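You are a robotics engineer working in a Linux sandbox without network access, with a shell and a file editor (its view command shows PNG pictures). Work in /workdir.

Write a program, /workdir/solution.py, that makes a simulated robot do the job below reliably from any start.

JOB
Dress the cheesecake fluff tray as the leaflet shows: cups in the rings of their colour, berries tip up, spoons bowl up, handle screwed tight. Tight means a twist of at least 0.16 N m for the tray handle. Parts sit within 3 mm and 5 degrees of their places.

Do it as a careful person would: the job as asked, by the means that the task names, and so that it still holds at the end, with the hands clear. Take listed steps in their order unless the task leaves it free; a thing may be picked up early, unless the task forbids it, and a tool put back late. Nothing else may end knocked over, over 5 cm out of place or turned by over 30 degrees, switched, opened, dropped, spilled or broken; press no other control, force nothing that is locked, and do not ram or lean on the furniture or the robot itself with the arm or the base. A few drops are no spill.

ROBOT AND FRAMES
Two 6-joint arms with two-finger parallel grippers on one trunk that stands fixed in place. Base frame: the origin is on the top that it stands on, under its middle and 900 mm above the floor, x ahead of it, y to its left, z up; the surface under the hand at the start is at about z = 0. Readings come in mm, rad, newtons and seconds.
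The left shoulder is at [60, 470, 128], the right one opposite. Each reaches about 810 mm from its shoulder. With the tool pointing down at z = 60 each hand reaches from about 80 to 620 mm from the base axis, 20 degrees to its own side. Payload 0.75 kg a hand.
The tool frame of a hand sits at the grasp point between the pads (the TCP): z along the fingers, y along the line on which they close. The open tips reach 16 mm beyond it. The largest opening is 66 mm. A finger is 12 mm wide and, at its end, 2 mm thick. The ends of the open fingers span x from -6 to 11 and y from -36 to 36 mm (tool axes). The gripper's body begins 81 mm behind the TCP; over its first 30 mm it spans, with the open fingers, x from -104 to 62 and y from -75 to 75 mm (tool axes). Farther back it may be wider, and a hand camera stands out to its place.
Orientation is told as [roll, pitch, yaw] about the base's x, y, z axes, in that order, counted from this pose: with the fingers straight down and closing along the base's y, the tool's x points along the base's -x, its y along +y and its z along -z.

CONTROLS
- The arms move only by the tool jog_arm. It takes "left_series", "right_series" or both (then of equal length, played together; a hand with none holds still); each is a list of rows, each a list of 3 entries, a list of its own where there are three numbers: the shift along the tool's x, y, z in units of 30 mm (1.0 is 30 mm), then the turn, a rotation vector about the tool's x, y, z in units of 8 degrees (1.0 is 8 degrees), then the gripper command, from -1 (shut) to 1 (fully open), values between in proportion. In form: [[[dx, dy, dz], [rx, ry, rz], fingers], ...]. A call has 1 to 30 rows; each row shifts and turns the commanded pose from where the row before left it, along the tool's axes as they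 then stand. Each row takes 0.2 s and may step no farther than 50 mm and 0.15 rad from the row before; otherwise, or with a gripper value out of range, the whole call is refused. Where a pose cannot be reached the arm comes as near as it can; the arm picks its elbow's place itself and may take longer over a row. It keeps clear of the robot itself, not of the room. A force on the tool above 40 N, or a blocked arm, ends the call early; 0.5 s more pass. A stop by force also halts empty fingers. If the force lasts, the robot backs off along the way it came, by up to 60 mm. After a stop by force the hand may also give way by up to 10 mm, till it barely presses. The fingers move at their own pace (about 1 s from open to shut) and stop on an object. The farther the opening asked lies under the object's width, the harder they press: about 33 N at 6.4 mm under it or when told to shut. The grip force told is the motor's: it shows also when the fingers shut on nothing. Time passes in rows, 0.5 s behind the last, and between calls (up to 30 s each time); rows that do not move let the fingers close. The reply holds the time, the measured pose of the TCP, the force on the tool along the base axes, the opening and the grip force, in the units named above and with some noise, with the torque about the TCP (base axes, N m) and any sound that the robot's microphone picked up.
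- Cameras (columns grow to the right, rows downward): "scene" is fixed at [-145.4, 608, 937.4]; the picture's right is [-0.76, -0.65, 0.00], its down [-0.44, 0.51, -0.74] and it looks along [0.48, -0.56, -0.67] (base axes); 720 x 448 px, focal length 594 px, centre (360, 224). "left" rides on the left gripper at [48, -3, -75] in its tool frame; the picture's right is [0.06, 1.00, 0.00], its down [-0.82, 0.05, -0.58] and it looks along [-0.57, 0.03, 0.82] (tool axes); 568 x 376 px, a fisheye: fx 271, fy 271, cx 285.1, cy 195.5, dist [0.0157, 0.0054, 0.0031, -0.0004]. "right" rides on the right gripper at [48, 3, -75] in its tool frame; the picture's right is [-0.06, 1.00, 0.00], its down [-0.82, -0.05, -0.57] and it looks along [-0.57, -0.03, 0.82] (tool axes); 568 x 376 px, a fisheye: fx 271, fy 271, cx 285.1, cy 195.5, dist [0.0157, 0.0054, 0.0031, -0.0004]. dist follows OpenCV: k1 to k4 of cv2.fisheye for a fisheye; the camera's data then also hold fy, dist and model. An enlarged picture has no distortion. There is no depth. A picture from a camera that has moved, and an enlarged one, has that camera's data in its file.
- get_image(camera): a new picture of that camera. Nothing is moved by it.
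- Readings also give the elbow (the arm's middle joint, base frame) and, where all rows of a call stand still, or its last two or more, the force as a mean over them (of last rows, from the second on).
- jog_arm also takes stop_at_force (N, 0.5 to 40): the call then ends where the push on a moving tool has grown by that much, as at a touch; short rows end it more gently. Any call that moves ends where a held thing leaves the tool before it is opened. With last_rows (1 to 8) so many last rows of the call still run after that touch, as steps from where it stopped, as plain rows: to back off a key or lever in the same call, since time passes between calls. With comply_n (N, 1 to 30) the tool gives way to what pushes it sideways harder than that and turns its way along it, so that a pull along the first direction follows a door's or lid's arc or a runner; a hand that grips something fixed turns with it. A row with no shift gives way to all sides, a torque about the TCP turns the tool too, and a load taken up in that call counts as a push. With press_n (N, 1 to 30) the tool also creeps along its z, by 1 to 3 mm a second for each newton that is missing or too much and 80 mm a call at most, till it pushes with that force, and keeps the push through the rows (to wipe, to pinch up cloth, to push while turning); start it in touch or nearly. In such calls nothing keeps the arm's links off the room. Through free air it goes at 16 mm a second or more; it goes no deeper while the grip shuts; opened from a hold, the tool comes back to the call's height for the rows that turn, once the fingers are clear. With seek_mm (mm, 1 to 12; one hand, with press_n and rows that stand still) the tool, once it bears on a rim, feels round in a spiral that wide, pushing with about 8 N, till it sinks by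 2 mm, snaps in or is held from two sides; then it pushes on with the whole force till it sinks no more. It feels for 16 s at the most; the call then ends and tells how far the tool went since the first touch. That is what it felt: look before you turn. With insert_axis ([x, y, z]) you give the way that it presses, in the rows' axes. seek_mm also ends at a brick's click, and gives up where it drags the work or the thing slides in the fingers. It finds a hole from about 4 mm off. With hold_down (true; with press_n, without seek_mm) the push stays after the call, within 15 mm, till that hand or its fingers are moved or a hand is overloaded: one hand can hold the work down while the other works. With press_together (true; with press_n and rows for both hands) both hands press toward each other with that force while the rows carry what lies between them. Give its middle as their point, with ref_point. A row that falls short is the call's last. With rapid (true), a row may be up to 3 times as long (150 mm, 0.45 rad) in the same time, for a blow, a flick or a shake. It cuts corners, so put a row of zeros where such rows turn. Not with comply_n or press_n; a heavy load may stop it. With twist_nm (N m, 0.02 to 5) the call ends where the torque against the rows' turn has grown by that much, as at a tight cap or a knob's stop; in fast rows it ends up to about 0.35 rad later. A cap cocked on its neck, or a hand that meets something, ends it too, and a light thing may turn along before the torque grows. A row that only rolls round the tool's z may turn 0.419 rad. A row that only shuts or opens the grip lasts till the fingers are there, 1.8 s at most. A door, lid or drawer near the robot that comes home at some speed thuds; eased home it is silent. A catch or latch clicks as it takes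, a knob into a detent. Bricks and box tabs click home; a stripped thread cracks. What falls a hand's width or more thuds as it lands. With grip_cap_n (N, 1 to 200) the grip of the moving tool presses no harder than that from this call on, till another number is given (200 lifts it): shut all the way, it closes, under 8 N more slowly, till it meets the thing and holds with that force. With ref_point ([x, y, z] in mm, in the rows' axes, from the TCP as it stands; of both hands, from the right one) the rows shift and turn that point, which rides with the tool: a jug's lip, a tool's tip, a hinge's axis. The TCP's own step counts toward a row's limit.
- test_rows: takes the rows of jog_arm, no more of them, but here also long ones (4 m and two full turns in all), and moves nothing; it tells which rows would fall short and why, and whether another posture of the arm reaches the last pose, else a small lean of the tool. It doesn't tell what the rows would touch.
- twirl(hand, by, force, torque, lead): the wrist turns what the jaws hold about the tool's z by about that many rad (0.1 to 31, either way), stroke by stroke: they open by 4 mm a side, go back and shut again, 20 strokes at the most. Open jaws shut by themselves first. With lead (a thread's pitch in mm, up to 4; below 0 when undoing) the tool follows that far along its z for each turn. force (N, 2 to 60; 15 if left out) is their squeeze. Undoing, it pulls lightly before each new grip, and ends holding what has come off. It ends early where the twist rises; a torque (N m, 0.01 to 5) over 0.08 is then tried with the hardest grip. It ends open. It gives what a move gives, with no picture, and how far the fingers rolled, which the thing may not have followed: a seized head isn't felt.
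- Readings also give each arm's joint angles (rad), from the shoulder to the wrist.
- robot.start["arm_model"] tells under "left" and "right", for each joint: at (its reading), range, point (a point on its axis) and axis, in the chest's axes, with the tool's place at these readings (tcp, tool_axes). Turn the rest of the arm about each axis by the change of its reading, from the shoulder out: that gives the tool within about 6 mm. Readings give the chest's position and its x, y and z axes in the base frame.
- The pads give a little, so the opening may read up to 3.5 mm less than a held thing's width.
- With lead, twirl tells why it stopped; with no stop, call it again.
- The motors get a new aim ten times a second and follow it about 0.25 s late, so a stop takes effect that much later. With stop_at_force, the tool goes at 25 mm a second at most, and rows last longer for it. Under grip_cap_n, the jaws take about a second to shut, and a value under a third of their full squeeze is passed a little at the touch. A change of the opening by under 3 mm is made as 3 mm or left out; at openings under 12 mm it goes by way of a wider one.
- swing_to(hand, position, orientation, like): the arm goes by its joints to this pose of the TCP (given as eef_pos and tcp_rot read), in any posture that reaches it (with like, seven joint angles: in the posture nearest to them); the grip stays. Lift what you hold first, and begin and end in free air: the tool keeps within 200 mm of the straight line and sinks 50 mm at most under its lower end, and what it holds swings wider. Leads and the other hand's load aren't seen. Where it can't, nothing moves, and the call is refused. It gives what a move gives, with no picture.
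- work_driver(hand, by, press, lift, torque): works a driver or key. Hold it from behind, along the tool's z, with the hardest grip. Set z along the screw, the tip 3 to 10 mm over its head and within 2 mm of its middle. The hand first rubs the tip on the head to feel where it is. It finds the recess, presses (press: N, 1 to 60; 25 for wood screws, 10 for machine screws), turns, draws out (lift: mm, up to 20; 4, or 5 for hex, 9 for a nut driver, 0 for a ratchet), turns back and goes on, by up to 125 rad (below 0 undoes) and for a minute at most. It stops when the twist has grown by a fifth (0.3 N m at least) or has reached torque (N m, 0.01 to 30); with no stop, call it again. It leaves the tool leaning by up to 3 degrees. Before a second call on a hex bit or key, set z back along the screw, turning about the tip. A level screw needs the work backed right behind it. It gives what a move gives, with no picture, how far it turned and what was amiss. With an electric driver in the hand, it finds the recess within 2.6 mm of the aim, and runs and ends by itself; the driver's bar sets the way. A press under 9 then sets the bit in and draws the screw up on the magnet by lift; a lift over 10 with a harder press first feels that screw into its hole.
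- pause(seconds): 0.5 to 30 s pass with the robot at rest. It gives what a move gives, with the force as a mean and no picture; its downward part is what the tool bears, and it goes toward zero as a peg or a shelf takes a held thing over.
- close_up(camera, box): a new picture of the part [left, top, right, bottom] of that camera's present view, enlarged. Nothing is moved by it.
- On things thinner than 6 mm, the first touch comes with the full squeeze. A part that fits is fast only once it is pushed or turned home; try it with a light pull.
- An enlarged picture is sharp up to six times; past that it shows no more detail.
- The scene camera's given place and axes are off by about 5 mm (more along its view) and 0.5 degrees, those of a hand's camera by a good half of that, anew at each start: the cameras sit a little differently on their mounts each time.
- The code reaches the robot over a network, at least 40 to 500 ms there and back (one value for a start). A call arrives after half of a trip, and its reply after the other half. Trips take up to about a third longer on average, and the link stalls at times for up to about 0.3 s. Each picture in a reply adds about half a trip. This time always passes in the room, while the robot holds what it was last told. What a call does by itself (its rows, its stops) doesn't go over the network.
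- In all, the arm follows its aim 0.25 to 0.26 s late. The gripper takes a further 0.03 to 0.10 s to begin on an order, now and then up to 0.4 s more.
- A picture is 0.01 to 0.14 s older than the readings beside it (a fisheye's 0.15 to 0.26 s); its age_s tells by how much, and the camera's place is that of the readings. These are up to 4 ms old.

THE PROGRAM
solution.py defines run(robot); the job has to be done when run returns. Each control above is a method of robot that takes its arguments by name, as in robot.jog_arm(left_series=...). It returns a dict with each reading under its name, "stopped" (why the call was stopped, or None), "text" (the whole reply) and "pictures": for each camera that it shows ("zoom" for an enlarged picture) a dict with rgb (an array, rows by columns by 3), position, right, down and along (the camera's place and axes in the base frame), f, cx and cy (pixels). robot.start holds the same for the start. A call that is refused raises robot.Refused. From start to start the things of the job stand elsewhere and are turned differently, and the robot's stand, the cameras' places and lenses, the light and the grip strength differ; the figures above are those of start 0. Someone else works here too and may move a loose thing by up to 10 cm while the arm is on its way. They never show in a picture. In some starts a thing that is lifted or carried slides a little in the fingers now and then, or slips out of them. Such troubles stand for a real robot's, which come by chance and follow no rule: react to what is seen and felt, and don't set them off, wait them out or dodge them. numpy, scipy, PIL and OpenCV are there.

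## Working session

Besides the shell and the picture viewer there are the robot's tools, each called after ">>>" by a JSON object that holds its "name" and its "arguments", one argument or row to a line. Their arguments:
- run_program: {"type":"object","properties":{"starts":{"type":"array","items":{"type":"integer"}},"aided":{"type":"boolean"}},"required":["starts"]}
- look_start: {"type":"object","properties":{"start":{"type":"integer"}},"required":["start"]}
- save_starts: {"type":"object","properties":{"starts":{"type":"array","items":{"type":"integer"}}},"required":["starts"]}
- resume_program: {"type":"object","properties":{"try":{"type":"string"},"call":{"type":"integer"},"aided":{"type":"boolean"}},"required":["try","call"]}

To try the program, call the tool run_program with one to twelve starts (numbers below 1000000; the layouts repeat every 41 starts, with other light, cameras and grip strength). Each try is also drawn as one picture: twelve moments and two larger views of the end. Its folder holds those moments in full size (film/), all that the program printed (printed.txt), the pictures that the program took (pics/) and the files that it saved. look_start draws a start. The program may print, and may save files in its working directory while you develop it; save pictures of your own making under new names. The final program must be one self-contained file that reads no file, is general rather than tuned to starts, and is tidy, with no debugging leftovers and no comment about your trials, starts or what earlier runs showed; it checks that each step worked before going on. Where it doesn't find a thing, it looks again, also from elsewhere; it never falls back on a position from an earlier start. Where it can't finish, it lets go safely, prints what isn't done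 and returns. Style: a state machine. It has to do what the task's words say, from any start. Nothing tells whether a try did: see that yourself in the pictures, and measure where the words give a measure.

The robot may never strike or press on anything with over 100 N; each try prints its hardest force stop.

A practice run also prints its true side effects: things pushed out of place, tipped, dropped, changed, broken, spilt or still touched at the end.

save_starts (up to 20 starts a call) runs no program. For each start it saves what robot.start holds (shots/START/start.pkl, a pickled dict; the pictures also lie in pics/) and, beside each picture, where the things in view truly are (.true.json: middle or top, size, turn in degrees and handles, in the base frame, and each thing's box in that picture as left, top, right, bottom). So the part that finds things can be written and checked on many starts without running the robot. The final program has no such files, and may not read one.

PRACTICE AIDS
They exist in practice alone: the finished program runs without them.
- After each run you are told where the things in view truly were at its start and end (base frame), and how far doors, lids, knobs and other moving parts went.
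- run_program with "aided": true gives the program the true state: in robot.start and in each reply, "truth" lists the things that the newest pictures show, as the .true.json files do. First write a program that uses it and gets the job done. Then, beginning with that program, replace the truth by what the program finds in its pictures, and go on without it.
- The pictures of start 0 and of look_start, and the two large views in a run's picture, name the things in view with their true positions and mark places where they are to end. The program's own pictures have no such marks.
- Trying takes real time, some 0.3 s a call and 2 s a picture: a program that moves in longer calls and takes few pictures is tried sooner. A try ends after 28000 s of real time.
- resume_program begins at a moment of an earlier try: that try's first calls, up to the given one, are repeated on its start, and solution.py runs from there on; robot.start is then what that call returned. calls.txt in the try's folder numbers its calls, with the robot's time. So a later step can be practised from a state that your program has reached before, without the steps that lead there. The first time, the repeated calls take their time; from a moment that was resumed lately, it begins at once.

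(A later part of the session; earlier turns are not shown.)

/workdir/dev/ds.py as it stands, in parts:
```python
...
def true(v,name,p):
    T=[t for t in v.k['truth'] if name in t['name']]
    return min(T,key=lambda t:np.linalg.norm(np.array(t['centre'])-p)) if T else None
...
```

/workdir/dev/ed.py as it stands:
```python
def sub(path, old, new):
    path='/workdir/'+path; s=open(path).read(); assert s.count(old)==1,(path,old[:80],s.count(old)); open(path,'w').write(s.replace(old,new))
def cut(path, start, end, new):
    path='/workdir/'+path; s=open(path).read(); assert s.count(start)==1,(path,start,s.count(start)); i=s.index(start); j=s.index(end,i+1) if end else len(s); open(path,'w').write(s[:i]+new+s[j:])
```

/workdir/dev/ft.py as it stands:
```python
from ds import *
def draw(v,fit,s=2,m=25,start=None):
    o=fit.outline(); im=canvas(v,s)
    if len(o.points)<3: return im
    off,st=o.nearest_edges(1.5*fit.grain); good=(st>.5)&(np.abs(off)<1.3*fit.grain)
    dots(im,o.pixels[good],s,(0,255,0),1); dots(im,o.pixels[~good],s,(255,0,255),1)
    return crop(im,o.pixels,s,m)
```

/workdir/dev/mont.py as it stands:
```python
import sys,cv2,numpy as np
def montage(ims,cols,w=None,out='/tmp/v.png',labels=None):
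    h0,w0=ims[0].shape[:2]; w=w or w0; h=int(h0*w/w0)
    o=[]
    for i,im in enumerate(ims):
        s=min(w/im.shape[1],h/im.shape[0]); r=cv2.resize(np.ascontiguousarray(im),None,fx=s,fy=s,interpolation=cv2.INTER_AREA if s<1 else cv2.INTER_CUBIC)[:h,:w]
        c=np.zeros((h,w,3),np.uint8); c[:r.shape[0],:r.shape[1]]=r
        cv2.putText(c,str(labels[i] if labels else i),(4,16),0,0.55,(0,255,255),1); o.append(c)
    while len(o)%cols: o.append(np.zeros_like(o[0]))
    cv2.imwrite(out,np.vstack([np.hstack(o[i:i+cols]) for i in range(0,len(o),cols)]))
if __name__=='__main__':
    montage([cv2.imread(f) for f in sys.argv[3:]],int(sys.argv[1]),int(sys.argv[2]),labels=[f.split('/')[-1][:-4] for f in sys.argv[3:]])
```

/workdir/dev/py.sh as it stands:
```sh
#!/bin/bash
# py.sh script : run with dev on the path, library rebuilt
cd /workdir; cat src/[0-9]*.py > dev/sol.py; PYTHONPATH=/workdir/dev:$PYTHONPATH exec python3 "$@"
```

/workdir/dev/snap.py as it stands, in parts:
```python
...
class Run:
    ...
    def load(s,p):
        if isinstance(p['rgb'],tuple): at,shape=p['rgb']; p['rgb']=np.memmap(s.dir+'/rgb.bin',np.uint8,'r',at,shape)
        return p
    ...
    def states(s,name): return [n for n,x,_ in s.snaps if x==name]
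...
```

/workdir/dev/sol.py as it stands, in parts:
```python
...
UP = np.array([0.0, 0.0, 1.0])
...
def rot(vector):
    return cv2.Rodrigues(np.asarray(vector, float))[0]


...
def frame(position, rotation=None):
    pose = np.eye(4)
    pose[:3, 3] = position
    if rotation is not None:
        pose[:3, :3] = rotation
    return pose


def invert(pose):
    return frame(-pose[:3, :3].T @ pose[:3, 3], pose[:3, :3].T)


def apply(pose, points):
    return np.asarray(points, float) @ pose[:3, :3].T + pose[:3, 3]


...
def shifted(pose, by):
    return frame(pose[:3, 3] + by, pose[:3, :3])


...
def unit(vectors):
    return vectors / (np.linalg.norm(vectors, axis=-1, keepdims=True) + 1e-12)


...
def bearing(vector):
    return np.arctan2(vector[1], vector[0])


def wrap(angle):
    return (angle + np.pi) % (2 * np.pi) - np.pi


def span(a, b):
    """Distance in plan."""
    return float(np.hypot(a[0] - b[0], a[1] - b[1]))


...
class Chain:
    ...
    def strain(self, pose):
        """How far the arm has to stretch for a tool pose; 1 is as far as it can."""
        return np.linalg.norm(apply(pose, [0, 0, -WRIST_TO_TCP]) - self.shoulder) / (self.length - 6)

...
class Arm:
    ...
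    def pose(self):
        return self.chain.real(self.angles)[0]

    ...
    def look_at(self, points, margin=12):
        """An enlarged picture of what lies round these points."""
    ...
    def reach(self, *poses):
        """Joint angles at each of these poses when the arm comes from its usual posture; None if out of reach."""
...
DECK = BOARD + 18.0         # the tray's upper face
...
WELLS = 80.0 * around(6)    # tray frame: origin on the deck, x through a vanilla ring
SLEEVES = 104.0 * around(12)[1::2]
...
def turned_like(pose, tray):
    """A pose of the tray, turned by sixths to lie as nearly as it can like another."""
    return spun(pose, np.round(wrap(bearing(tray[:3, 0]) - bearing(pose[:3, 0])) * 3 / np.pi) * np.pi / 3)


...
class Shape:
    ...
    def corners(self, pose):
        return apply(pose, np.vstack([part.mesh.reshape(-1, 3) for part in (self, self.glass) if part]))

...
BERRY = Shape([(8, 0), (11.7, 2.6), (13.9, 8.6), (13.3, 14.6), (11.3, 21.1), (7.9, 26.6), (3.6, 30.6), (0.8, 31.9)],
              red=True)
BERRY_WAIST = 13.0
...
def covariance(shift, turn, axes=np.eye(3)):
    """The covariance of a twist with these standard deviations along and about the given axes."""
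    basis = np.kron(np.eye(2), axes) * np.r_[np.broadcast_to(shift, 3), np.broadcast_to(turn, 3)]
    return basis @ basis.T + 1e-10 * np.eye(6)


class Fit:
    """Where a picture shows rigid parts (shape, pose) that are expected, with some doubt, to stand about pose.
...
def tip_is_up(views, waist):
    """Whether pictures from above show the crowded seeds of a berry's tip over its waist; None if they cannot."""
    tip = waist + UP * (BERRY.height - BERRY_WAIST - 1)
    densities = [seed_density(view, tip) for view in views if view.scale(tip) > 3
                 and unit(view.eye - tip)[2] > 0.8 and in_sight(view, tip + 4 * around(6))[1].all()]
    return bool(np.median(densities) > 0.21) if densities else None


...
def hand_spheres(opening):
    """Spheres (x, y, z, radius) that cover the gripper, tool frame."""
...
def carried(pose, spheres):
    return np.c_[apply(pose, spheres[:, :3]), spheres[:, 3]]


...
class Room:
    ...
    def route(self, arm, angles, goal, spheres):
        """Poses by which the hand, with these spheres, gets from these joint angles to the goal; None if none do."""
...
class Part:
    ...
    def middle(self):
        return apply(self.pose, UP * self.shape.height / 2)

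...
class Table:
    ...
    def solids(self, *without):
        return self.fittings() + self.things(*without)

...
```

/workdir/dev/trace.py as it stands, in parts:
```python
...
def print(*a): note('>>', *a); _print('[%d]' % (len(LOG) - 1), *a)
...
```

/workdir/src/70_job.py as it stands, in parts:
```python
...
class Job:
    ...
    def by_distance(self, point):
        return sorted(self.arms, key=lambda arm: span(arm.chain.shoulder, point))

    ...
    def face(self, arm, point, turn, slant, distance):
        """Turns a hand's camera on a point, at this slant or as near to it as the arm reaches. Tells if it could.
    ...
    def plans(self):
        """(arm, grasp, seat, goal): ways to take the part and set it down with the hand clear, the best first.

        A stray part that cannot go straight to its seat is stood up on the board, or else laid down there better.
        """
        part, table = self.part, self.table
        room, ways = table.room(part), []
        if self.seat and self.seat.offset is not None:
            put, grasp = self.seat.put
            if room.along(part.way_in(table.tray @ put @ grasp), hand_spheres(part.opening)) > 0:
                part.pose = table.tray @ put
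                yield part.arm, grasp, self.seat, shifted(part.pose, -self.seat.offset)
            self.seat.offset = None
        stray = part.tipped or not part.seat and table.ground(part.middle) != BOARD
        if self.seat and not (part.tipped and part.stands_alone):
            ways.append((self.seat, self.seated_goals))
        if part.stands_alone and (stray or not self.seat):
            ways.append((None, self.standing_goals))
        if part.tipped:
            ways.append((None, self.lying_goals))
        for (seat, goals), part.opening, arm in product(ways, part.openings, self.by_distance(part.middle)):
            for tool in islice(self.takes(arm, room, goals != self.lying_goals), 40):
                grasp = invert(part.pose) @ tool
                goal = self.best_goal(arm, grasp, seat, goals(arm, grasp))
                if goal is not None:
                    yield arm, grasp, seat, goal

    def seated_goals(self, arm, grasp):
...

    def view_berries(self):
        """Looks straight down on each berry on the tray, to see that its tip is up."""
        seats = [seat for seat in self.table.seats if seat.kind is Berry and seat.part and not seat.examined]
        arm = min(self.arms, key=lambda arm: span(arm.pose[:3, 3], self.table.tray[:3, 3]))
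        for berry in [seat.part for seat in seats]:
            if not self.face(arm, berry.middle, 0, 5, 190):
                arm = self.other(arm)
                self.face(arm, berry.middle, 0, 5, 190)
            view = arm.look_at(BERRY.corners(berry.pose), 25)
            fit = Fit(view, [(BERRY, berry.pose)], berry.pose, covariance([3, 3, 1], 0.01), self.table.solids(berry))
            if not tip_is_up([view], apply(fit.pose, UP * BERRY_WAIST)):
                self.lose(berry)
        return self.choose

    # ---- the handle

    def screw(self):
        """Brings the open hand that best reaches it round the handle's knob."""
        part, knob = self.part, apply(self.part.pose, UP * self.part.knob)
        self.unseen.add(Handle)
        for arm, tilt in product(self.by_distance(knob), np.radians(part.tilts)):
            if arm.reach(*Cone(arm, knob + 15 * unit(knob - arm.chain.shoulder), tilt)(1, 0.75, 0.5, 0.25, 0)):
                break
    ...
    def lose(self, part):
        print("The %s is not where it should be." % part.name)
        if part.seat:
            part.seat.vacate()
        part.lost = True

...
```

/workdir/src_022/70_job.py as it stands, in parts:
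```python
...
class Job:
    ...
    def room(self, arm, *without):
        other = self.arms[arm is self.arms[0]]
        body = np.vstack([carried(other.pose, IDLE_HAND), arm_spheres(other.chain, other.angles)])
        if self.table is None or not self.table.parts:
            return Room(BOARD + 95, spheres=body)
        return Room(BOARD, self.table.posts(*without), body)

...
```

```bash
cd /workdir && python3 - <<'E'
import sys; sys.path.insert(0,'dev')
from ed import *
sub('src/70_job.py','''                if goal is not None:
                    yield arm, grasp, seat, goal
''','''                if goal is not None and self.can_carry(arm, grasp, goal):
                    yield arm, grasp, seat, goal

    def can_carry(self, arm, grasp, goal):
        """Whether a goal near the end of the arm's reach can be got to with the part, with a little to spare."""
        part = self.part
        put, lifted = shifted(goal, UP * part.over) @ grasp, arm.reach(shifted(part.pose, UP * part.lift) @ grasp)
        if arm.chain.strain(put) < 0.95 or not lifted:
            return bool(lifted)
        spheres = np.vstack([hand_spheres(part.widths[1]), carried(invert(grasp), part.spheres())])
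        farther = shifted(put, 4 * unit(put[:3, 3] - arm.chain.shoulder))
        return bool(self.table.room(part).route(arm, lifted[0], farther, spheres))
''')
E
for s in 16 22 23 24 25 26 27 20; do echo "== $s"; grep -A22 -E '^[0-9]+ view_berries' runs/026_start$s/notes.txt | grep -E 'seeds|>>|view_berries' | cut -c1-70 | tr '\n' '|' | sed 's/   seeds//g; s/slant //g; s/scale //g; s/The berry is not where it should be/LOST/g' | cut -c1-900; echo; done; sed -n '/^def across/,$p' src/47_scan.py
```

```text
== 16
210 view_berries   |233 >> In lower: the spoon does not go into its seat.|681 view_berries   |683  0.33 20 7.9|685  0.28 5 8.0|687  0.29 5 8.0|689  0.28 19 7.9|691 >> LOST.|693 >> LOST.|721  0.28 31 7.9|721  0.25 20 7.9|863 view_berries   |865  0.33 20 8.0|867  0.28 5 8.0|869  0.29 4 7.9|871  0.28 20 7.9|873 >> LOST.|929 view_berries   |932  0.33 20 7.8|934  0.28 5 8.0|936  0.3 5 8.0|938  0.28 20 7.9|989 view_berries   |991  0.33 20 7.9|993  0.28 5 8.0|995  0.29 5 8.0|997  0.31 20 7.9|1150 view_berries   |1153  0.3 20 7.9|1155  0.28 5 8.1|1157  0.29 5 7.9|1159  0.28 20 7.9|1160 >> The tray is dressed.|1160 >> wall 2656 cpu 287 {'start': (1, 0), 'jog_arm': (693, 1461), 'g|

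== 22
220 view_berries   |640 view_berries   |642  0.29 29 8.0|644  0.29 12 8.3|646  0.31 12 8.2|648  0.35 29 8.1|650 >> LOST.|652 >> LOST.|683  0.28 31 7.6|683  0.29 12 7.9|765 view_berries   |767  0.29 28 8.0|769  0.29 12 8.1|771  0.31 12 8.2|773  0.35 29 8.1|866 view_berries   |868  0.29 29 8.0|870  0.29 12 8.1|872  0.31 12 8.1|874  0.36 28 7.9|876 >> LOST.|907  0.32 32 7.7|907  0.31 28 7.7|907  0.29 32 7.7|907  0.32 32 7.7|937 view_berries   |939 >> LOST.|941 >> LOST.|943  0.32 29 7.8|945  0.29 12 7.9|976  0.28 32 7.8|976  0.29 28 8.0|976  0.32 31 7.9|976  0.28 32 7.7|976  0.29 28 7.9|976  0.32 31 7.9|1036 view_berries   |1038  0.32 19 8.0|1040  0.32 28 7.9|1214 view_berries   |1216  0.31 12 8.2|1218  0.35 28 7.9|1219 >> The tray is dressed.|1219 >> wall 2825 cpu 296 {'start': (1, 0), 'jog_arm': (682, 1522), 'g|

== 23
209 view_berries   |496 view_berries   |498  0.33 28 7.9|500  0.29 12 8.0|502  0.31 12 8.1|516  0.14 33 7.4|516  0.1 5 7.7|516  0.14 32 7.5|516  0.14 33 7.4|516  0.1 5 7.7|516  0.14 32 7.6|667 view_berries   |669  0.34 29 7.9|671  0.29 13 8.0|673  0.31 13 8.0|675  0.32 28 7.9|678  0.26 13 8.0|680  0.27 29 7.8|840 view_berries   |842  0.34 28 7.8|844  0.29 12 8.0|846  0.32 12 8.1|848  0.32 28 7.8|851  0.26 12 7.8|853  0.27 28 7.7|930 view_berries   |932  0.34 28 7.9|934  0.29 12 7.9|936  0.31 12 8.0|938  0.32 28 7.8|940 >> LOST.|942 >> LOST.|970  0.26 32 7.7|970  0.26 12 7.9|1025 view_berries   |1027 >> LOST.|1029 >> LOST.|1031  0.31 28 7.7|1033  0.29 13 7.8|1062  0.33 32 7.7|1062  0.29 12 7.9|1062  0.34 32 7.7|1062  0.33 32 7.6|1062  0.29 12 7.9|1062  0.34 32 7.7|1118 view_berries   |1120  0.31 12 8.0|1122  0.32 28 7.8|1123 >> The tray is dressed.|1123 >> wall 2773 cpu 323 {'start': (1, 

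== 24
210 view_berries   |572 view_berries   |574  0.3 29 7.9|576  0.29 13 8.1|578  0.31 13 8.2|592  0.13 33 7.4|592  0.08 4 7.5|592  0.13 31 7.5|592  0.13 33 7.4|592  0.08 4 7.5|592  0.13 31 7.5|834 view_berries   |836  0.3 30 8.0|838  0.29 13 8.1|840  0.31 13 8.3|842  0.32 30 8.1|844 >> LOST.|846 >> LOST.|874  0.26 31 7.7|874  0.29 12 7.9|950 view_berries   |952  0.3 29 7.9|954  0.29 13 8.2|956  0.31 13 8.2|958  0.31 29 7.9|1026 view_berries   |1028  0.3 30 8.0|1030  0.29 13 8.1|1032  0.31 13 8.2|1034  0.31 29 8.0|1036 >> LOST.|1038 >> LOST.|1066  0.32 31 7.7|1066  0.29 12 7.9|1120 view_berries   |1122 >> LOST.|1124  0.31 36 7.6|1126  0.28 28 7.7|1128  0.29 12 7.9|1157  0.3 33 7.8|1157  0.3 29 8.0|1157  0.31 33 7.9|1157  0.3 33 7.7|1157  0.3 29 8.0|1157  0.31 33 7.9|1224 view_berries   |1226  0.29 13 8.2|1228  0.31 13 8.2|1230  0.31 29 8.1|1232 >> LOST.|1260  0.29 31 7.9|1260  0.27 28 7.8|12

== 25
224 view_berries   |641 view_berries   |643  0.3 28 7.8|645  0.29 12 8.0|647  0.31 13 8.1|649  0.32 29 7.8|651 >> LOST.|653 >> LOST.|683  0.28 32 7.5|683  0.28 13 7.6|805 view_berries   |807  0.31 28 7.9|809  0.29 12 8.1|811  0.31 12 8.1|813  0.37 29 8.0|1010 view_berries   |1012  0.31 28 7.9|1014  0.29 12 8.1|1016  0.31 12 8.1|1018  0.33 29 7.9|1019 >> The tray is dressed.|1019 >> wall 2226 cpu 235 {'start': (1, 0), 'jog_arm': (649, 1266), 'g|

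== 26
287 view_berries   |705 view_berries   |707  0.3 30 8.0|709  0.3 14 8.0|711  0.31 14 8.1|713  0.37 30 7.9|716  0.31 15 8.3|718  0.27 31 8.1|770 view_berries   |772  0.3 30 7.9|774  0.29 14 8.1|776  0.31 14 8.1|778  0.35 30 8.0|781  0.3 15 8.2|783  0.3 31 8.0|833 view_berries   |835  0.3 30 7.9|837  0.3 14 8.0|839  0.31 13 8.1|841  0.34 30 7.9|844  0.3 15 8.3|846  0.27 31 8.1|898 view_berries   |900  0.3 30 7.9|902  0.3 14 8.0|904  0.31 14 8.0|906  0.34 30 8.0|909  0.3 14 8.3|911  0.3 31 8.0|1121 view_berries   |1123  0.3 29 7.9|1125  0.3 14 8.1|1127  0.31 14 8.1|1129  0.34 30 7.9|1132  0.3 15 8.3|1134  0.3 32 8.0|1210 view_berries   |1212 >> LOST.|1214 >> LOST.|1216  0.33 31 8.1|1218  0.26 15 8.3|1220  0.3 15 8.4|1222  0.27 31 8.0|1256  0.3 33 7.8|1256  0.3 14 8.1|1334 view_berries   |1336  0.33 21 8.0|1338  0.37 30 7.9|1341  0.3 15 8.3|1343  0.3 31 8.0|1344 >> The tray is dressed.|1344 

== 27
213 view_berries   |810 view_berries   |812  0.29 28 7.8|814  0.3 20 7.9|816  0.32 20 7.9|818  0.35 28 7.7|821  0.3 15 8.3|823  0.26 31 8.0|908 view_berries   |910  0.29 29 7.8|912  0.3 19 7.9|914  0.32 20 7.9|916  0.34 29 7.9|919  0.3 15 8.2|921  0.31 31 8.0|1076 view_berries   |1078  0.3 29 7.8|1080  0.29 13 7.9|1082  0.31 13 7.9|1084  0.35 29 7.8|1086 >> LOST.|1089  0.27 31 8.1|1116  0.31 34 8.1|1116  0.31 14 8.4|1142 view_berries   |1144 >> LOST.|1146 >> LOST.|1148  0.32 31 8.1|1150  0.29 14 8.3|1152  0.31 31 8.2|1181  0.3 29 7.8|1181  0.3 29 7.8|1236 view_berries   |1238  0.31 13 8.0|1240  0.35 29 7.8|1243  0.31 30 8.1|1244 >> The tray is dressed.|1244 >> wall 2950 cpu 286 {'start': (1, 0), 'jog_arm': (772, 1713), 'g|

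== 20
291 view_berries   |818 view_berries   |821  0.3 29 7.9|824  0.26 13 8.1|827  0.33 20 7.9|830  0.34 29 7.9|833  0.26 13 7.9|835  0.29 29 7.8|891 view_berries   |894  0.29 29 7.9|897  0.29 13 8.0|900  0.33 20 8.1|903  0.35 29 7.9|906  0.26 13 7.9|908  0.26 30 7.8|1085 view_berries   |1088  0.3 28 8.0|1091  0.29 12 8.0|1094  0.33 20 8.0|1097  0.32 29 8.0|1100  0.26 14 7.9|1102  0.31 30 7.9|1103 >> The tray is dressed.|1103 >> wall 2428 cpu 229 {'start': (1, 0), 'jog_arm': (552, 1210), 'g|

def across(view, point):
    """Two axes square to the line of sight to a point."""
    sight = unit(point - view.eye)
    side = unit(np.cross(sight, view.pose[:3, 0]))
    return np.array([side, np.cross(sight, side)])


def tangent_planes(view, point, others):
    """Normals of planes through the camera that touch the red patch round a point."""
    spokes = around(36)[:, :2] @ across(view, point)
    radii = np.arange(7, 23, 0.25)
    pixels, shown = in_sight(view, point + radii[:, None] * spokes[:, None])
    red = view.colours(pixels, red_mask(view))
    edge = (0.004 * np.cumsum(red - 0.4, 1) - gaussian_filter1d(red, 3, axis=1, order=1)).argmax(1)
    rim = point + radii[edge, None] * spokes
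    good = (edge > 2) & (edge < len(radii) - 3) & shown[np.arange(len(edge)), np.minimum(edge + 6, len(radii) - 1)]
    for shape, pose in others:
        beyond = rim + unit(rim - view.eye) * (60 if shape.red else -8)
        if in_the_way(view.eye, beyond, shape, pose):
            good &= ~shape.hides(*(apply(invert(pose), p) for p in (view.eye, beyond)), 1.5)
    normals = unit(np.cross(np.roll(rim, 1, 0) - view.eye, np.roll(rim, -1, 0) - view.eye))
    normals *= np.sign(np.sum(normals * spokes, 1))[:, None]
    return normals[good & np.roll(good, 1) & np.roll(good, -1)]


def seed_density(view, point):
    """The most seeds to the square millimetre that an enlarged picture shows about a point of a berry's skin."""
    step = 0.15
    flat = lattice([0, 0], 10.0, step, [0.0])[:, :, 0, :2]
    red, green, blue = cv2.split(gaussian_filter(view.colours(view.project(point + flat @ across(view, point))),
                                                 (2, 2, 0)))
    yellow = (green - blue) / (gaussian_filter(red, 8) + 10)
    low, high = minimum_filter(yellow, 31), maximum_filter(yellow, 31)
    seeds = (yellow == maximum_filter(yellow, 5)) & (yellow > (low + high) / 2) & (high > low + 0.08)
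    return gaussian_filter(seeds / step ** 2, 2.0 / step)[np.linalg.norm(flat, axis=-1) < 2.8].max()


def tip_is_up(views, waist):
    """Whether pictures from above show the crowded seeds of a berry's tip over its waist; None if they cannot."""
    tip = waist + UP * (BERRY.height - BERRY_WAIST - 1)
    densities = [seed_density(view, tip) for view in views if view.scale(tip) > 3
                 and unit(view.eye - tip)[2] > 0.8 and in_sight(view, tip + 4 * around(6))[1].all()]
    return bool(np.median(densities) > 0.21) if densities else None


def lie_of_berry(views, point, others):
    """The pose of the berry about a point, from its outlines in several pictures and from its seeds."""
    turns = np.array([on_side(azimuth, angle) @ rot(UP * spin) for angle in np.radians(np.arange(0, 181, 12))
                      for azimuth in np.linspace(0, 2 * np.pi, 1 + int(27 * np.sin(angle)), endpoint=False)
                      for spin in np.radians(np.arange(0, 360, 30))])
    hull, best = berry_hull().T.astype(np.float32), np.eye(3)
    for tried in (turns[::13], turns):
        planes = [tangent_planes(view, point, others) for view in views]
        normals = np.vstack(planes)
        if len(normals) < 20:
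            break
        gaps = (np.hstack([plane @ (view.eye - point) for plane, view in zip(planes, views)])
                - np.array([((normals @ turn).astype(np.float32) @ hull).max(1) for turn in tried]))
        # unknown: the berry's shift, its growth and a shift of each camera
        effect = np.c_[normals, np.ones(len(normals)), block_diag(*planes)]
        stiffness = np.r_[np.full(3, 1e-3), 48.0, np.full(3 * len(views), 4.0)]
        solver = np.linalg.solve(effect.T @ effect + np.diag(stiffness), effect.T).T
        change = gaps @ solver
        for _ in range(6):
            misfit = gaps - change @ effect.T
            change = (gaps - misfit ** 3 / (0.8 + misfit ** 2)) @ solver
        cost = np.log1p(((gaps - change @ effect.T) / 0.6) ** 2).sum(1) + change ** 2 @ stiffness
        standing, fallen = tried[:, 2, 2] > 0.97, tried[:, 2, 2] < 0.85
        doubt = {True: 0.4, None: 0.9, False: 1.15}[tip_is_up(views, point + change[cost.argmin(), :3])]
        index = np.select([standing, fallen], [doubt * cost, cost], np.inf).argmin()
        point, best = point + change[index, :3], np.eye(3) if standing[index] else tried[index]
        DEBUG[:] = [cost[fallen].min() / cost[standing].min(), cost.min() / len(normals), len(normals), doubt]  # DEV
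    return frame(point - BERRY_WAIST * best[:, 2], best)
DEBUG = []  # DEV


def find_board(views, tray):
    """The pose of the board's middle and its half sizes, from plan views of its wood."""
    cells, votes = lattice(tray[:3, 3], (300, 520), 5.0, [BOARD])[:, :, 0], 0
    for view in views:
        pixels, shown = in_sight(view, cells)
        rgb = view.colours(pixels)
        wood = (rgb.mean(-1) > 60) & (warmth(rgb) > np.where(rgb[..., 0] > 245, 0.12, 0.28))
        votes = votes + np.where(wood, 1, -1) * (shown & (np.linalg.norm(cells - view.eye, axis=-1) < 480))
    off_tray = np.linalg.norm((cells - tray[:3, 3])[..., :2], axis=-1)
    wood = ((votes > 0) | (off_tray < TRAY_RADIUS)).astype(np.uint8)
    for operation, size in ((cv2.MORPH_CLOSE, 5), (cv2.MORPH_OPEN, 11)):
        wood = cv2.morphologyEx(wood, operation, np.ones((size, size)))
    labels = cv2.connectedComponents(wood)[1]
    middle, size, angle = cv2.minAreaRect(cells[labels == labels.flat[off_tray.argmin()]][:, :2].astype(np.float32))
    return frame([*middle, BOARD], rot(UP * np.radians(angle))), np.array(size) / 2
```

```bash
cd /workdir && python3 - <<'E'
import sys; sys.path.insert(0,'dev')
from ed import *
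cut('src/70_job.py','    def view_berries(self):','    # ---- the handle','''    def view_berries(self):
        """Looks down on each berry newly set on the tray, to see that its tip is up."""
        seats = [seat for seat in self.table.seats if seat.kind is Berry and seat.done and not seat.examined]
        for seat in sorted(seats, key=lambda seat: seat.part.middle[1]):
            berry, standing = seat.part, None
            for arm in self.by_distance(berry.middle):
                if standing is None and self.face(arm, berry.middle, 0, 5, 190):
                    view = arm.look_at(BERRY.corners(berry.pose), 25)
                    fit = Fit(view, [(BERRY, berry.pose)], berry.pose, covariance([3, 3, 1], 0.01),
                              self.table.solids(berry))
                    standing = tip_is_up([view], apply(fit.pose, UP * BERRY_WAIST))
            seat.examined = bool(standing)
            if standing is False:
                self.lose(berry)
        return self.choose

''')
E
grep -n "def view_berries" -A22 src/70_job.py | tail -8
cat > dev/endstat.py <<'E'
from snap import *
import glob
def last_truth(R):
    T={}
    for i,e in enumerate(R.log):
        for t in e['reply'].get('truth') or []:
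            if e['name'] in ('get_image','close_up','start'): T[t['name']]=dict(t,n=i)
    return T
if __name__=='__main__':
  for d in sorted(sum([glob.glob('/workdir/runs/%s*'%p) for p in sys.argv[1:]],[])):
    R=Run(os.path.basename(d)); T=last_truth(R)
    if len(sys.argv)==2 and 0: print({k:(v['centre'],v['n']) for k,v in T.items()})
    print(R.name,list(T)[:40] if d.endswith('16') else '')
E
bash dev/py.sh dev/endstat.py 026_start16; python3 - <<'E'
import json,glob
f=sorted(glob.glob('/workdir/shots/*/pics/*scene.true.json'))[0] if glob.glob('/workdir/shots/*/pics/*scene.true.json') else glob.glob('/workdir/shots/*/*true.json')[0]
d=json.load(open(f)); print(f); 
for t in (d if isinstance(d,list) else d.get('things',d)): print(str(t)[:230])
E
```

```text
612-
613-    # ---- the handle
614-
615-    def screw(self):
616-        """Brings the open hand that best reaches it round the handle's knob."""
617-        part, knob = self.part, apply(self.part.pose, UP * self.part.knob)
618-        self.unseen.add(Handle)
619-        for arm, tilt in product(self.by_distance(knob), np.radians(part.tilts)):
026_start16 ['round serving tray', 'vanilla fluff cup', 'strawberry fluff cup', 'cocoa fluff cup', 'tasting spoon', 'garnish berry']
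/workdir/shots/0/pics/000_scene.true.json
{'name': 'round serving tray', 'centre': [325.0, -10.0, 87.0], 'size': [240.0, 240.0, 46.0], 'yaw': -90.0, 'tilt': 0, 'foot_top_z': [64.0, 110.0], 'box': [315, 231, 439, 336]}
{'name': 'vanilla fluff cup', 'centre': [430.0, 310.0, 98.0], 'size': [56.0, 56.0, 67.0], 'yaw': -90.0, 'tilt': 0, 'foot_top_z': [64.0, 131.0], 'box': [193, 327, 226, 366]}
{'name': 'strawberry fluff cup', 'centre': [335.0, 205.0, 98.0], 'size': [56.0, 56.0, 67.0], 'yaw': -90.0, 'tilt': 0, 'foot_top_z': [64.0, 131.0], 'box': [276, 318, 310, 362]}
{'name': 'cocoa fluff cup', 'centre': [240.0, 310.0, 98.0], 'size': [56.0, 56.0, 67.0], 'yaw': -90.0, 'tilt': 0, 'foot_top_z': [64.0, 131.0], 'box': [269, 390, 307, 425]}
{'name': 'vanilla fluff cup', 'centre': [240.0, 205.0, 98.0], 'size': [56.0, 56.0, 67.0], 'yaw': -90.0, 'tilt': 0, 'foot_top_z': [64.0, 131.0], 'box': [317, 347, 352, 394]}
{'name': 'strawberry fluff cup', 'centre': [335.0, 310.0, 98.0], 'size': [56.0, 56.0, 67.0], 'yaw': -90.0, 'tilt': 0, 'foot_top_z': [64.0, 131.0], 'box': [228, 356, 265, 401]}
{'name': 'cocoa fluff cup', 'centre': [430.0, 205.0, 98.0], 'size': [56.0, 56.0, 67.0], 'yaw': -90.0, 'tilt': 0, 'foot_top_z': [64.0, 131.0], 'box': [238, 291, 272, 334]}
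{'name': 'tasting spoon', 'centre': [435.0, -194.0, 116.0], 'size': [20.0, 4.0, 103.0], 'yaw': -90.0, 'tilt': 1, 'foot_top_z': [64.0, 168.0], 'box': [389, 179, 395, 207]}
{'name': 'tasting spoon', 'centre': [435.0, -228.0, 116.0], 'size': [20.0, 4.0, 103.0], 'yaw': -90.0, 'tilt': 1, 'foot_top_z': [64.0, 168.0], 'box': [399, 171, 405, 200]}
{'name': 'tasting spoon', 'centre': [435.0, -262.0, 116.0], 'size': [20.0, 4.0, 103.0], 'yaw': -90.0, 'tilt': 1, 'foot_top_z': [64.0, 168.0], 'box': [408, 164, 414, 192]}
{'name': 'tasting spoon', 'centre': [435.0, -296.0, 116.0], 'size': [20.0, 4.0, 103.0], 'yaw': -90.0, 'tilt': 1, 'foot_top_z': [64.0, 168.0], 'box': [417, 157, 423, 185]}
{'name': 'tasting spoon', 'centre': [435.0, -330.0, 116.0], 'size': [20.0, 4.0, 103.0], 'yaw': -90.0, 'tilt': 1, 'foot_top_z': [64.0, 168.0], 'box': [426, 150, 432, 178]}
{'name': 'tasting spoon', 'centre': [435.0, -364.0, 116.0], 'size': [20.0, 4.0, 103.0], 'yaw': -90.0, 'tilt': 1, 'foot_top_z': [64.0, 168.0], 'box': [434, 144, 441, 172]}
{'name': 'garnish berry', 'centre': [345.0, -211.0, 81.0], 'size': [30.0, 28.0, 33.0], 'yaw': -90.0, 'tilt': 0, 'foot_top_z': [64.0, 97.0], 'box': [421, 218, 435, 233]}
{'name': 'garnish berry', 'centre': [345.0, -272.0, 81.0], 'size': [30.0, 28.0, 33.0], 'yaw': -20.0, 'tilt': 0, 'foot_top_z': [64.0, 97.0], 'box': [438, 203, 451, 218]}
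{'name': 'garnish berry', 'centre': [345.0, -334.0, 81.0], 'size': [30.0, 28.0, 33.0], 'yaw': 50.0, 'tilt': 0, 'foot_top_z': [64.0, 97.0], 'box': [453, 190, 466, 204]}
```

```bash
cd /workdir && cat > dev/endstat.py <<'E'
from snap import *
import glob
def last_truth(R):
    out=[]; tray=None
    for i in range(len(R.log)-1,0,-1):
        e=R.log[i]
        if e['name'] not in ('get_image','close_up'): continue
        for t in e['reply'].get('truth') or []:
            c=np.array(t['centre'])
            if 'tray' in t['name'] and 'serving' in t['name']:
                if tray is None: tray=dict(t,n=i)
                continue
            k=t['name'].split()[-1]
            if k not in('cup','berry','spoon','handle') : continue
            if not any(o['k']==k and span(o['c'],c)<22 for o in out): out.append(dict(t,k=k,c=c,n=i))
    return tray,out
if __name__=='__main__':
  for d in sorted(sum([glob.glob('/workdir/runs/%s*'%p) for p in sys.argv[1:]],[])):
    R=Run(os.path.basename(d)); tray,T=last_truth(R)
    if tray is None: continue
    P=frame([*tray['centre'][:2],DECK],rot(UP*np.radians(tray['yaw']+90)))
    job=R.job(R.snaps[-1][0]); Tb=job.table.tray
    P=turned_like(frame(P[:3,3],P[:3,:3]@rot(UP*wrap(6*(bearing(Tb[:3,0])-bearing(P[:3,0])))/6*0)),Tb)
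    k=round(wrap(bearing(Tb[:3,0])-bearing(P[:3,0]))/(np.pi/6)); P=P@frame([0,0,0],rot(UP*k*np.pi/6))
    print(R.name,'tray',tray['centre'],tray['yaw'],'last',len(R.log),tray['n'])
    s=''
    for w in WELLS:
        c=apply(P,w); cup=[t for t in T if t['k']=='cup' and span(t['c'],c)<15]; be=[t for t in T if t['k']=='berry' and span(t['c'],c)<15 and t['c'][2]>120]
        if cup and be:
            cup,be=cup[0],be[0]; s+='  cup(%+.0f,%+.0f) be(%+.0f,%+.0f|%d) %.1f/%.1f;'%(*(cup['c']-c)[:2],*(be['c']-c)[:2],be['tilt'],span(be['c'],c),span(be['c'],cup['c']))
    print(s)
    s=''
    for w in SLEEVES:
        c=apply(P,w); sp=[t for t in T if t['k']=='spoon' and span(t['c'],c)<15]
        if sp: s+=' sp(%+.0f,%+.0f|%d,%d)'%(*(sp[0]['c']-c)[:2],sp[0]['tilt'],sp[0]['yaw'])
    print(s)
E
bash dev/py.sh dev/endstat.py 026
```

```text
026_start13 tray [325.0, 41.0, 87.0] -90.0 last 1114 1112
  cup(-1,+1) be(-1,+1|0) 1.2/0.0;  cup(+0,-0) be(+1,+1|0) 1.6/1.4;  cup(-0,+0) be(+1,+1|0) 1.2/1.4;

026_start16 tray [325.0, 41.0, 87.0] -90.0 last 1161 1159
  cup(-1,-1) be(+1,+3|0) 3.3/4.5;  cup(+0,-1) be(-1,+0|0) 1.0/1.4;  cup(-1,-1) be(-1,-1|0) 1.6/0.0;
 sp(+0,+2|4,-90) sp(-1,+1|2,-91) sp(+0,+1|1,-90) sp(+0,+2|3,-91) sp(+0,-2|3,-90) sp(+0,+2|4,-91)
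026_start20 tray [324.0, -10.0, 87.0] -90.0 last 1104 1102
  cup(+1,-0) be(+0,-0|0) 0.3/1.0;  cup(+0,-0) be(+0,+1|0) 1.0/1.0;  cup(+1,-1) be(+0,-1|0) 1.0/1.0;
 sp(+1,+2|4,-92) sp(+1,+3|4,-90) sp(+0,+1|0,-90) sp(+1,+0|0,-91) sp(+0,+2|3,-92) sp(+0,+0|0,-91)
026_start21 tray [334.0, 48.0, 87.0] -88.0 last 1612 1610
  cup(-0,+0) be(+1,+1|0) 1.6/1.4;  cup(-1,-0) be(-2,-0|0) 1.8/1.0;  cup(-2,-0) be(-1,-0|0) 0.8/1.0;

026_start22 tray [324.0, -11.0, 87.0] -90.0 last 1220 1218
  cup(+0,-0) be(+2,-0|0) 2.3/2.0;  cup(+0,-1) be(+1,-0|0) 1.3/1.4;  cup(+1,+0) be(+0,-1|0) 1.0/1.4;
 sp(+0,+2|3,-90) sp(+0,-2|2,-90) sp(-1,+0|0,-90) sp(-1,+1|2,-90) sp(-1,+0|0,-91) sp(-1,+1|2,-91)
026_start23 tray [326.0, -9.0, 87.0] -90.0 last 1124 1122
  cup(+0,+1) be(+0,+2|0) 2.0/1.0;  cup(-1,+1) be(+1,+2|0) 2.4/2.2;  cup(-0,-1) be(-0,+1|0) 1.0/2.0;
 sp(+0,+2|4,-91) sp(+0,-2|3,-91) sp(+0,+1|0,-91) sp(+1,+0|1,-91) sp(+0,+2|3,-91) sp(+0,+2|4,-90)
026_start24 tray [323.0, -11.0, 87.0] -90.0 last 1490 1488
  cup(+1,-0) be(+0,+2|0) 2.0/2.2;  cup(+1,+0) be(+0,+1|0) 1.0/1.4;  cup(+1,+1) be(+1,+1|0) 1.2/0.0;
 sp(+1,+2|3,-90) sp(+1,+3|4,-89) sp(+0,+1|0,-91) sp(+0,+3|4,-91) sp(-1,+0|0,-91) sp(+0,-2|1,-92)
026_start25 tray [323.0, -13.0, 87.0] -90.0 last 1020 1018
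  cup(-1,+1) be(-1,+2|0) 2.1/1.0;  cup(+0,-0) be(+1,+2|0) 2.4/2.2;  cup(+0,+1) be(+0,+1|0) 1.0/0.0;
 sp(+0,+2|3,-90) sp(+0,+3|4,-91) sp(+0,+3|4,-90) sp(-1,+1|0,-91) sp(+0,+2|4,-91) sp(+0,+2|3,-90)
026_start26 tray [323.0, -13.0, 87.0] -90.0 last 1345 1343
  cup(+1,+1) be(+1,-0|0) 1.3/1.0;  cup(+0,-0) be(+0,+1|0) 1.0/1.0;  cup(+1,-1) be(+1,-2|0) 2.2/1.0;
 sp(+1,+2|3,-91) sp(+1,+3|3,-90) sp(+1,+3|4,-90) sp(+0,-1|2,-91) sp(+0,-2|2,-91) sp(+1,+2|3,-90)
026_start27 tray [327.0, -7.0, 87.0] -90.0 last 1245 1243
  cup(-1,-0) be(+0,+1|0) 1.0/1.4;  cup(-1,-1) be(+1,+1|0) 1.6/2.8;  cup(+0,-1) be(+0,+0|0) 0.0/1.0;
 sp(+0,+2|3,-91) sp(+1,-0|0,-91) sp(+1,+0|0,-91) sp(+0,+2|2,-90) sp(+1,+0|0,-92) sp(+1,+0|0,-92)
```

```bash
cd /workdir && cat > dev/berr2.py <<'E'
from snap import *
import glob
def truth_at(R,n):
    for i in range(n,0,-1):
        e=R.log[i]
        if e['name'] in ('get_image','close_up') and e['reply'].get('truth') and any('serving' in t['name'] for t in e['reply']['truth']): return e['reply']['truth']
def true_tray(T,Tb):
    tray=[t for t in T if 'serving' in t['name']][0]
    P=frame([*tray['centre'][:2],DECK],rot(UP*np.radians(tray['yaw']+90)))
    k=round(wrap(bearing(Tb[:3,0])-bearing(P[:3,0]))/(np.pi/6)); return P@frame([0,0,0],rot(UP*k*np.pi/6))
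if __name__=='__main__':
  rows=[]
  for d in sorted(sum([glob.glob('/workdir/runs/%s*'%p) for p in sys.argv[1:]],[])):
    R=Run(os.path.basename(d)); last={}
    for n in R.states('view_berries'):
        job=R.job(n,'view_berries'); T=truth_at(R,n); Tb=job.table.tray; P=true_tray(T,Tb)
        for k,seat in enumerate(job.table.seats):
            if seat.kind is Berry and seat.part:
                ring=apply(Tb,seat.place); m=(seat.part.pose[:3,3]-ring)[:2]; tr=apply(P,seat.place)
                t=[t for t in T if 'berry' in t['name'] and span(np.array(t['centre']),tr)<8 and t['tilt']<10]
                cu=[t for t in T if 'cup' in t['name'] and span(np.array(t['centre']),tr)<8]
                if t and cu:
                    o=(np.array(t[0]['centre'])-tr)[:2]; oc=(np.array(cu[0]['centre'])-tr)[:2]; mc=(seat.rests_on.part.pose[:3,3]-ring)[:2]
                    key=(k,tuple(t[0]['centre']))
                    if key not in last: rows.append([*(m-o),*(mc-oc),*o,t[0]['yaw'],k]); print(R.name,n,k,'meas',m,'true',o,'err',m-o,'yaw',t[0]['yaw'],'cup err',mc-oc)
                    last[key]=1
  rows=np.array(rows); print(len(rows),rows.mean(0).round(2).tolist(),rows.std(0).round(2).tolist())
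  a=np.radians(rows[:,6]); A=np.vstack([np.c_[np.ones(len(a)),0*a,np.cos(a),-np.sin(a)],np.c_[0*a,np.ones(len(a)),np.sin(a),np.cos(a)]]); b=np.r_[rows[:,0],rows[:,1]]
  x=np.linalg.lstsq(A,b,rcond=None)[0]; print(x.round(2).tolist(),(b-A@x).std())
E
bash dev/py.sh dev/berr2.py 026 | tail -48
```

```text
026_start22 1214 15 meas [ 0.1 -0.7] true [ 1.3 -0. ] err [-1.2 -0.7] yaw 39.0 cup err [0.3 0.4]
026_start22 1214 16 meas [-0.6 -0.6] true [ 0. -1.] err [-0.6  0.4] yaw -111.0 cup err [-1.   1.8]
026_start22 1214 17 meas [-1.3  0.7] true [0.7 0. ] err [-2.   0.7] yaw -130.0 cup err [-1.7 -0.6]
026_start23 496 14 meas [-0.9 -0.6] true [ 0.3 -0. ] err [-1.2 -0.6] yaw -120.0 cup err [-0.2 -1. ]
026_start23 667 15 meas [ 0.  -0.2] true [2.3 1. ] err [-2.3 -1.2] yaw -32.0 cup err [-0.7  0.2]
026_start23 667 17 meas [-0.7 -0.5] true [-0.3 -1. ] err [-0.4  0.5] yaw -129.0 cup err [-1.5  0.7]
026_start23 840 14 meas [-0.8 -0.9] true [-0.7  1. ] err [-0.1 -1.9] yaw -120.0 cup err [ 1.5 -1. ]
026_start23 840 15 meas [-0.2 -0.3] true [1.3 2. ] err [-1.5 -2.3] yaw -33.0 cup err [ 0.3 -0.7]
026_start23 840 17 meas [-0.6 -0.8] true [-0.3 -1. ] err [-0.3  0.2] yaw -129.0 cup err [-1.2  0.5]
026_start23 930 14 meas [-0.8 -0.9] true [0.3 1. ] err [-1.1 -1.9] yaw -120.0 cup err [ 0.5 -1.1]
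026_start24 572 14 meas [-0.6 -0.4] true [ 1.3 -1. ] err [-1.9  0.6] yaw -120.0 cup err [-0.5 -0.4]
026_start24 834 16 meas [-1.5 -0.5] true [-2.  0.] err [ 0.5 -0.5] yaw 133.0 cup err [0.3 1.6]
026_start24 834 17 meas [-0.6 -2.1] true [0.7 1. ] err [-1.3 -3.1] yaw -130.0 cup err [-2.1 -0.6]
026_start24 1026 16 meas [ 0.4 -0.3] true [0. 0.] err [ 0.4 -0.3] yaw 123.0 cup err [1.5 0.4]
026_start24 1482 14 meas [-0.5 -0.2] true [ 1.3 -0. ] err [-1.8 -0.2] yaw -120.0 cup err [-0.6 -1.7]
026_start24 1482 17 meas [ 0.2 -0.1] true [0.7 1. ] err [-0.5 -1.1] yaw -130.0 cup err [-2.  -0.8]
026_start25 641 14 meas [-2.   0.2] true [-0.7 -0. ] err [-1.3  0.2] yaw -120.0 cup err [ 0.2 -0.5]
026_start25 641 15 meas [-1.6  0.7] true [-0.7  2. ] err [-0.9 -1.3] yaw 41.0 cup err [0.2 0.6]
026_start25 641 16 meas [0.1 0.6] true [1. 0.] err [-0.9  0.6] yaw -112.0 cup err [0.8 1.5]
026_start25 641 17 meas [-2.3  0.8] true [-0.3  0. ] err [-2.1  0.8] yaw -129.0 cup err [-1.6  0.3]
026_start25 805 15 meas [ 0.2 -0.4] true [1.3 1. ] err [-1.1 -1.4] yaw 39.0 cup err [0.1 0.4]
026_start25 1010 14 meas [-1.9  0.2] true [-0.7  1. ] err [-1.2 -0.8] yaw -120.0 cup err [ 0.5 -1.5]
026_start25 1010 15 meas [ 0.  -0.4] true [1.3 2. ] err [-1.2 -2.4] yaw 38.0 cup err [ 0.1 -0.2]
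026_start25 1010 16 meas [0.1 0.4] true [0. 1.] err [ 0.1 -0.6] yaw -112.0 cup err [0.8 0.9]
026_start25 1010 17 meas [-2.1  1. ] true [-0.3  0. ] err [-1.8  1. ] yaw -130.0 cup err [-1.5 -0.1]
026_start26 705 14 meas [-0.1 -0.8] true [ 1.3 -0. ] err [-1.4 -0.8] yaw -120.0 cup err [-0.8 -0.3]
026_start26 705 15 meas [-1.2 -0. ] true [-0.7  1. ] err [-0.5 -1. ] yaw 40.0 cup err [0.3 0.5]
026_start26 705 16 meas [ 0.8 -1.1] true [ 1. -2.] err [-0.2  0.9] yaw -121.0 cup err [0.8 0.7]
026_start26 705 17 meas [-1.7 -0.1] true [ 0.7 -1. ] err [-2.4  0.9] yaw -123.0 cup err [-2.1  0.6]
026_start26 1121 14 meas [-0.1 -0.8] true [0.3 1. ] err [-0.4 -1.8] yaw -120.0 cup err [ 0.3 -1.3]
026_start26 1121 15 meas [-1.1  0.1] true [-0.7  1. ] err [-0.4 -0.9] yaw 40.0 cup err [ 1.4 -0.6]
026_start26 1121 16 meas [ 1.1 -1.1] true [ 0. -2.] err [1.1 0.9] yaw -122.0 cup err [1.7 0.5]
026_start26 1121 17 meas [-1.3 -0.3] true [-0.3  0. ] err [-1.  -0.3] yaw -124.0 cup err [-0.9 -0.7]
026_start26 1334 14 meas [-0.1 -1. ] true [1.3 1. ] err [-1.4 -2. ] yaw -120.0 cup err [-0.8 -1.5]
026_start26 1334 15 meas [-1.1  0. ] true [0.3 1. ] err [-1.4 -1. ] yaw 40.0 cup err [ 0.5 -0.7]
026_start26 1334 16 meas [ 1.1 -1.1] true [ 1. -2.] err [0.1 0.9] yaw -121.0 cup err [0.9 0.9]
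026_start26 1334 17 meas [-0.9 -0.1] true [0.7 0. ] err [-1.6 -0.1] yaw -124.0 cup err [-2.2 -0.7]
026_start27 810 14 meas [-1.2 -2. ] true [ 0.3 -0. ] err [-1.5 -2. ] yaw -120.0 cup err [-0.2 -0.6]
026_start27 810 15 meas [ 0.5 -0.6] true [2.3 1. ] err [-1.7 -1.6] yaw 51.0 cup err [-0.2 -0.5]
026_start27 810 16 meas [-1.9 -0.9] true [ 0. -1.] err [-1.9  0.1] yaw -120.0 cup err [-2.6  0.9]
026_start27 810 17 meas [ 0.5 -0.4] true [0.7 0. ] err [-0.2 -0.4] yaw -127.0 cup err [-2.7 -1.4]
026_start27 908 16 meas [-0.6 -0.1] true [ 0. -1.] err [-0.6  0.9] yaw -120.0 cup err [-1.6  2. ]
026_start27 1076 14 meas [-0.3 -0.4] true [-0.7 -0. ] err [ 0.5 -0.4] yaw -120.0 cup err [ 0.4 -1.4]
026_start27 1076 15 meas [ 0.7 -0.6] true [1.3 1. ] err [-0.5 -1.6] yaw 51.0 cup err [ 0.9 -0.4]
026_start27 1076 16 meas [-0.4 -0. ] true [0. 0.] err [-0.4 -0. ] yaw -121.0 cup err [-0.   2.1]
026_start27 1076 17 meas [ 0.5 -0.4] true [-0.3 -1. ] err [0.8 0.6] yaw -127.0 cup err [-1.5 -0.5]
78 [-0.76, -0.43, -0.51, -0.06, 0.26, 0.06, -80.63, 15.44] [1.04, 1.21, 0.99, 1.04, 0.88, 0.96, 69.36, 1.16]
[-0.66, -0.74, -0.44, -0.33] 1.0868478967002986
```

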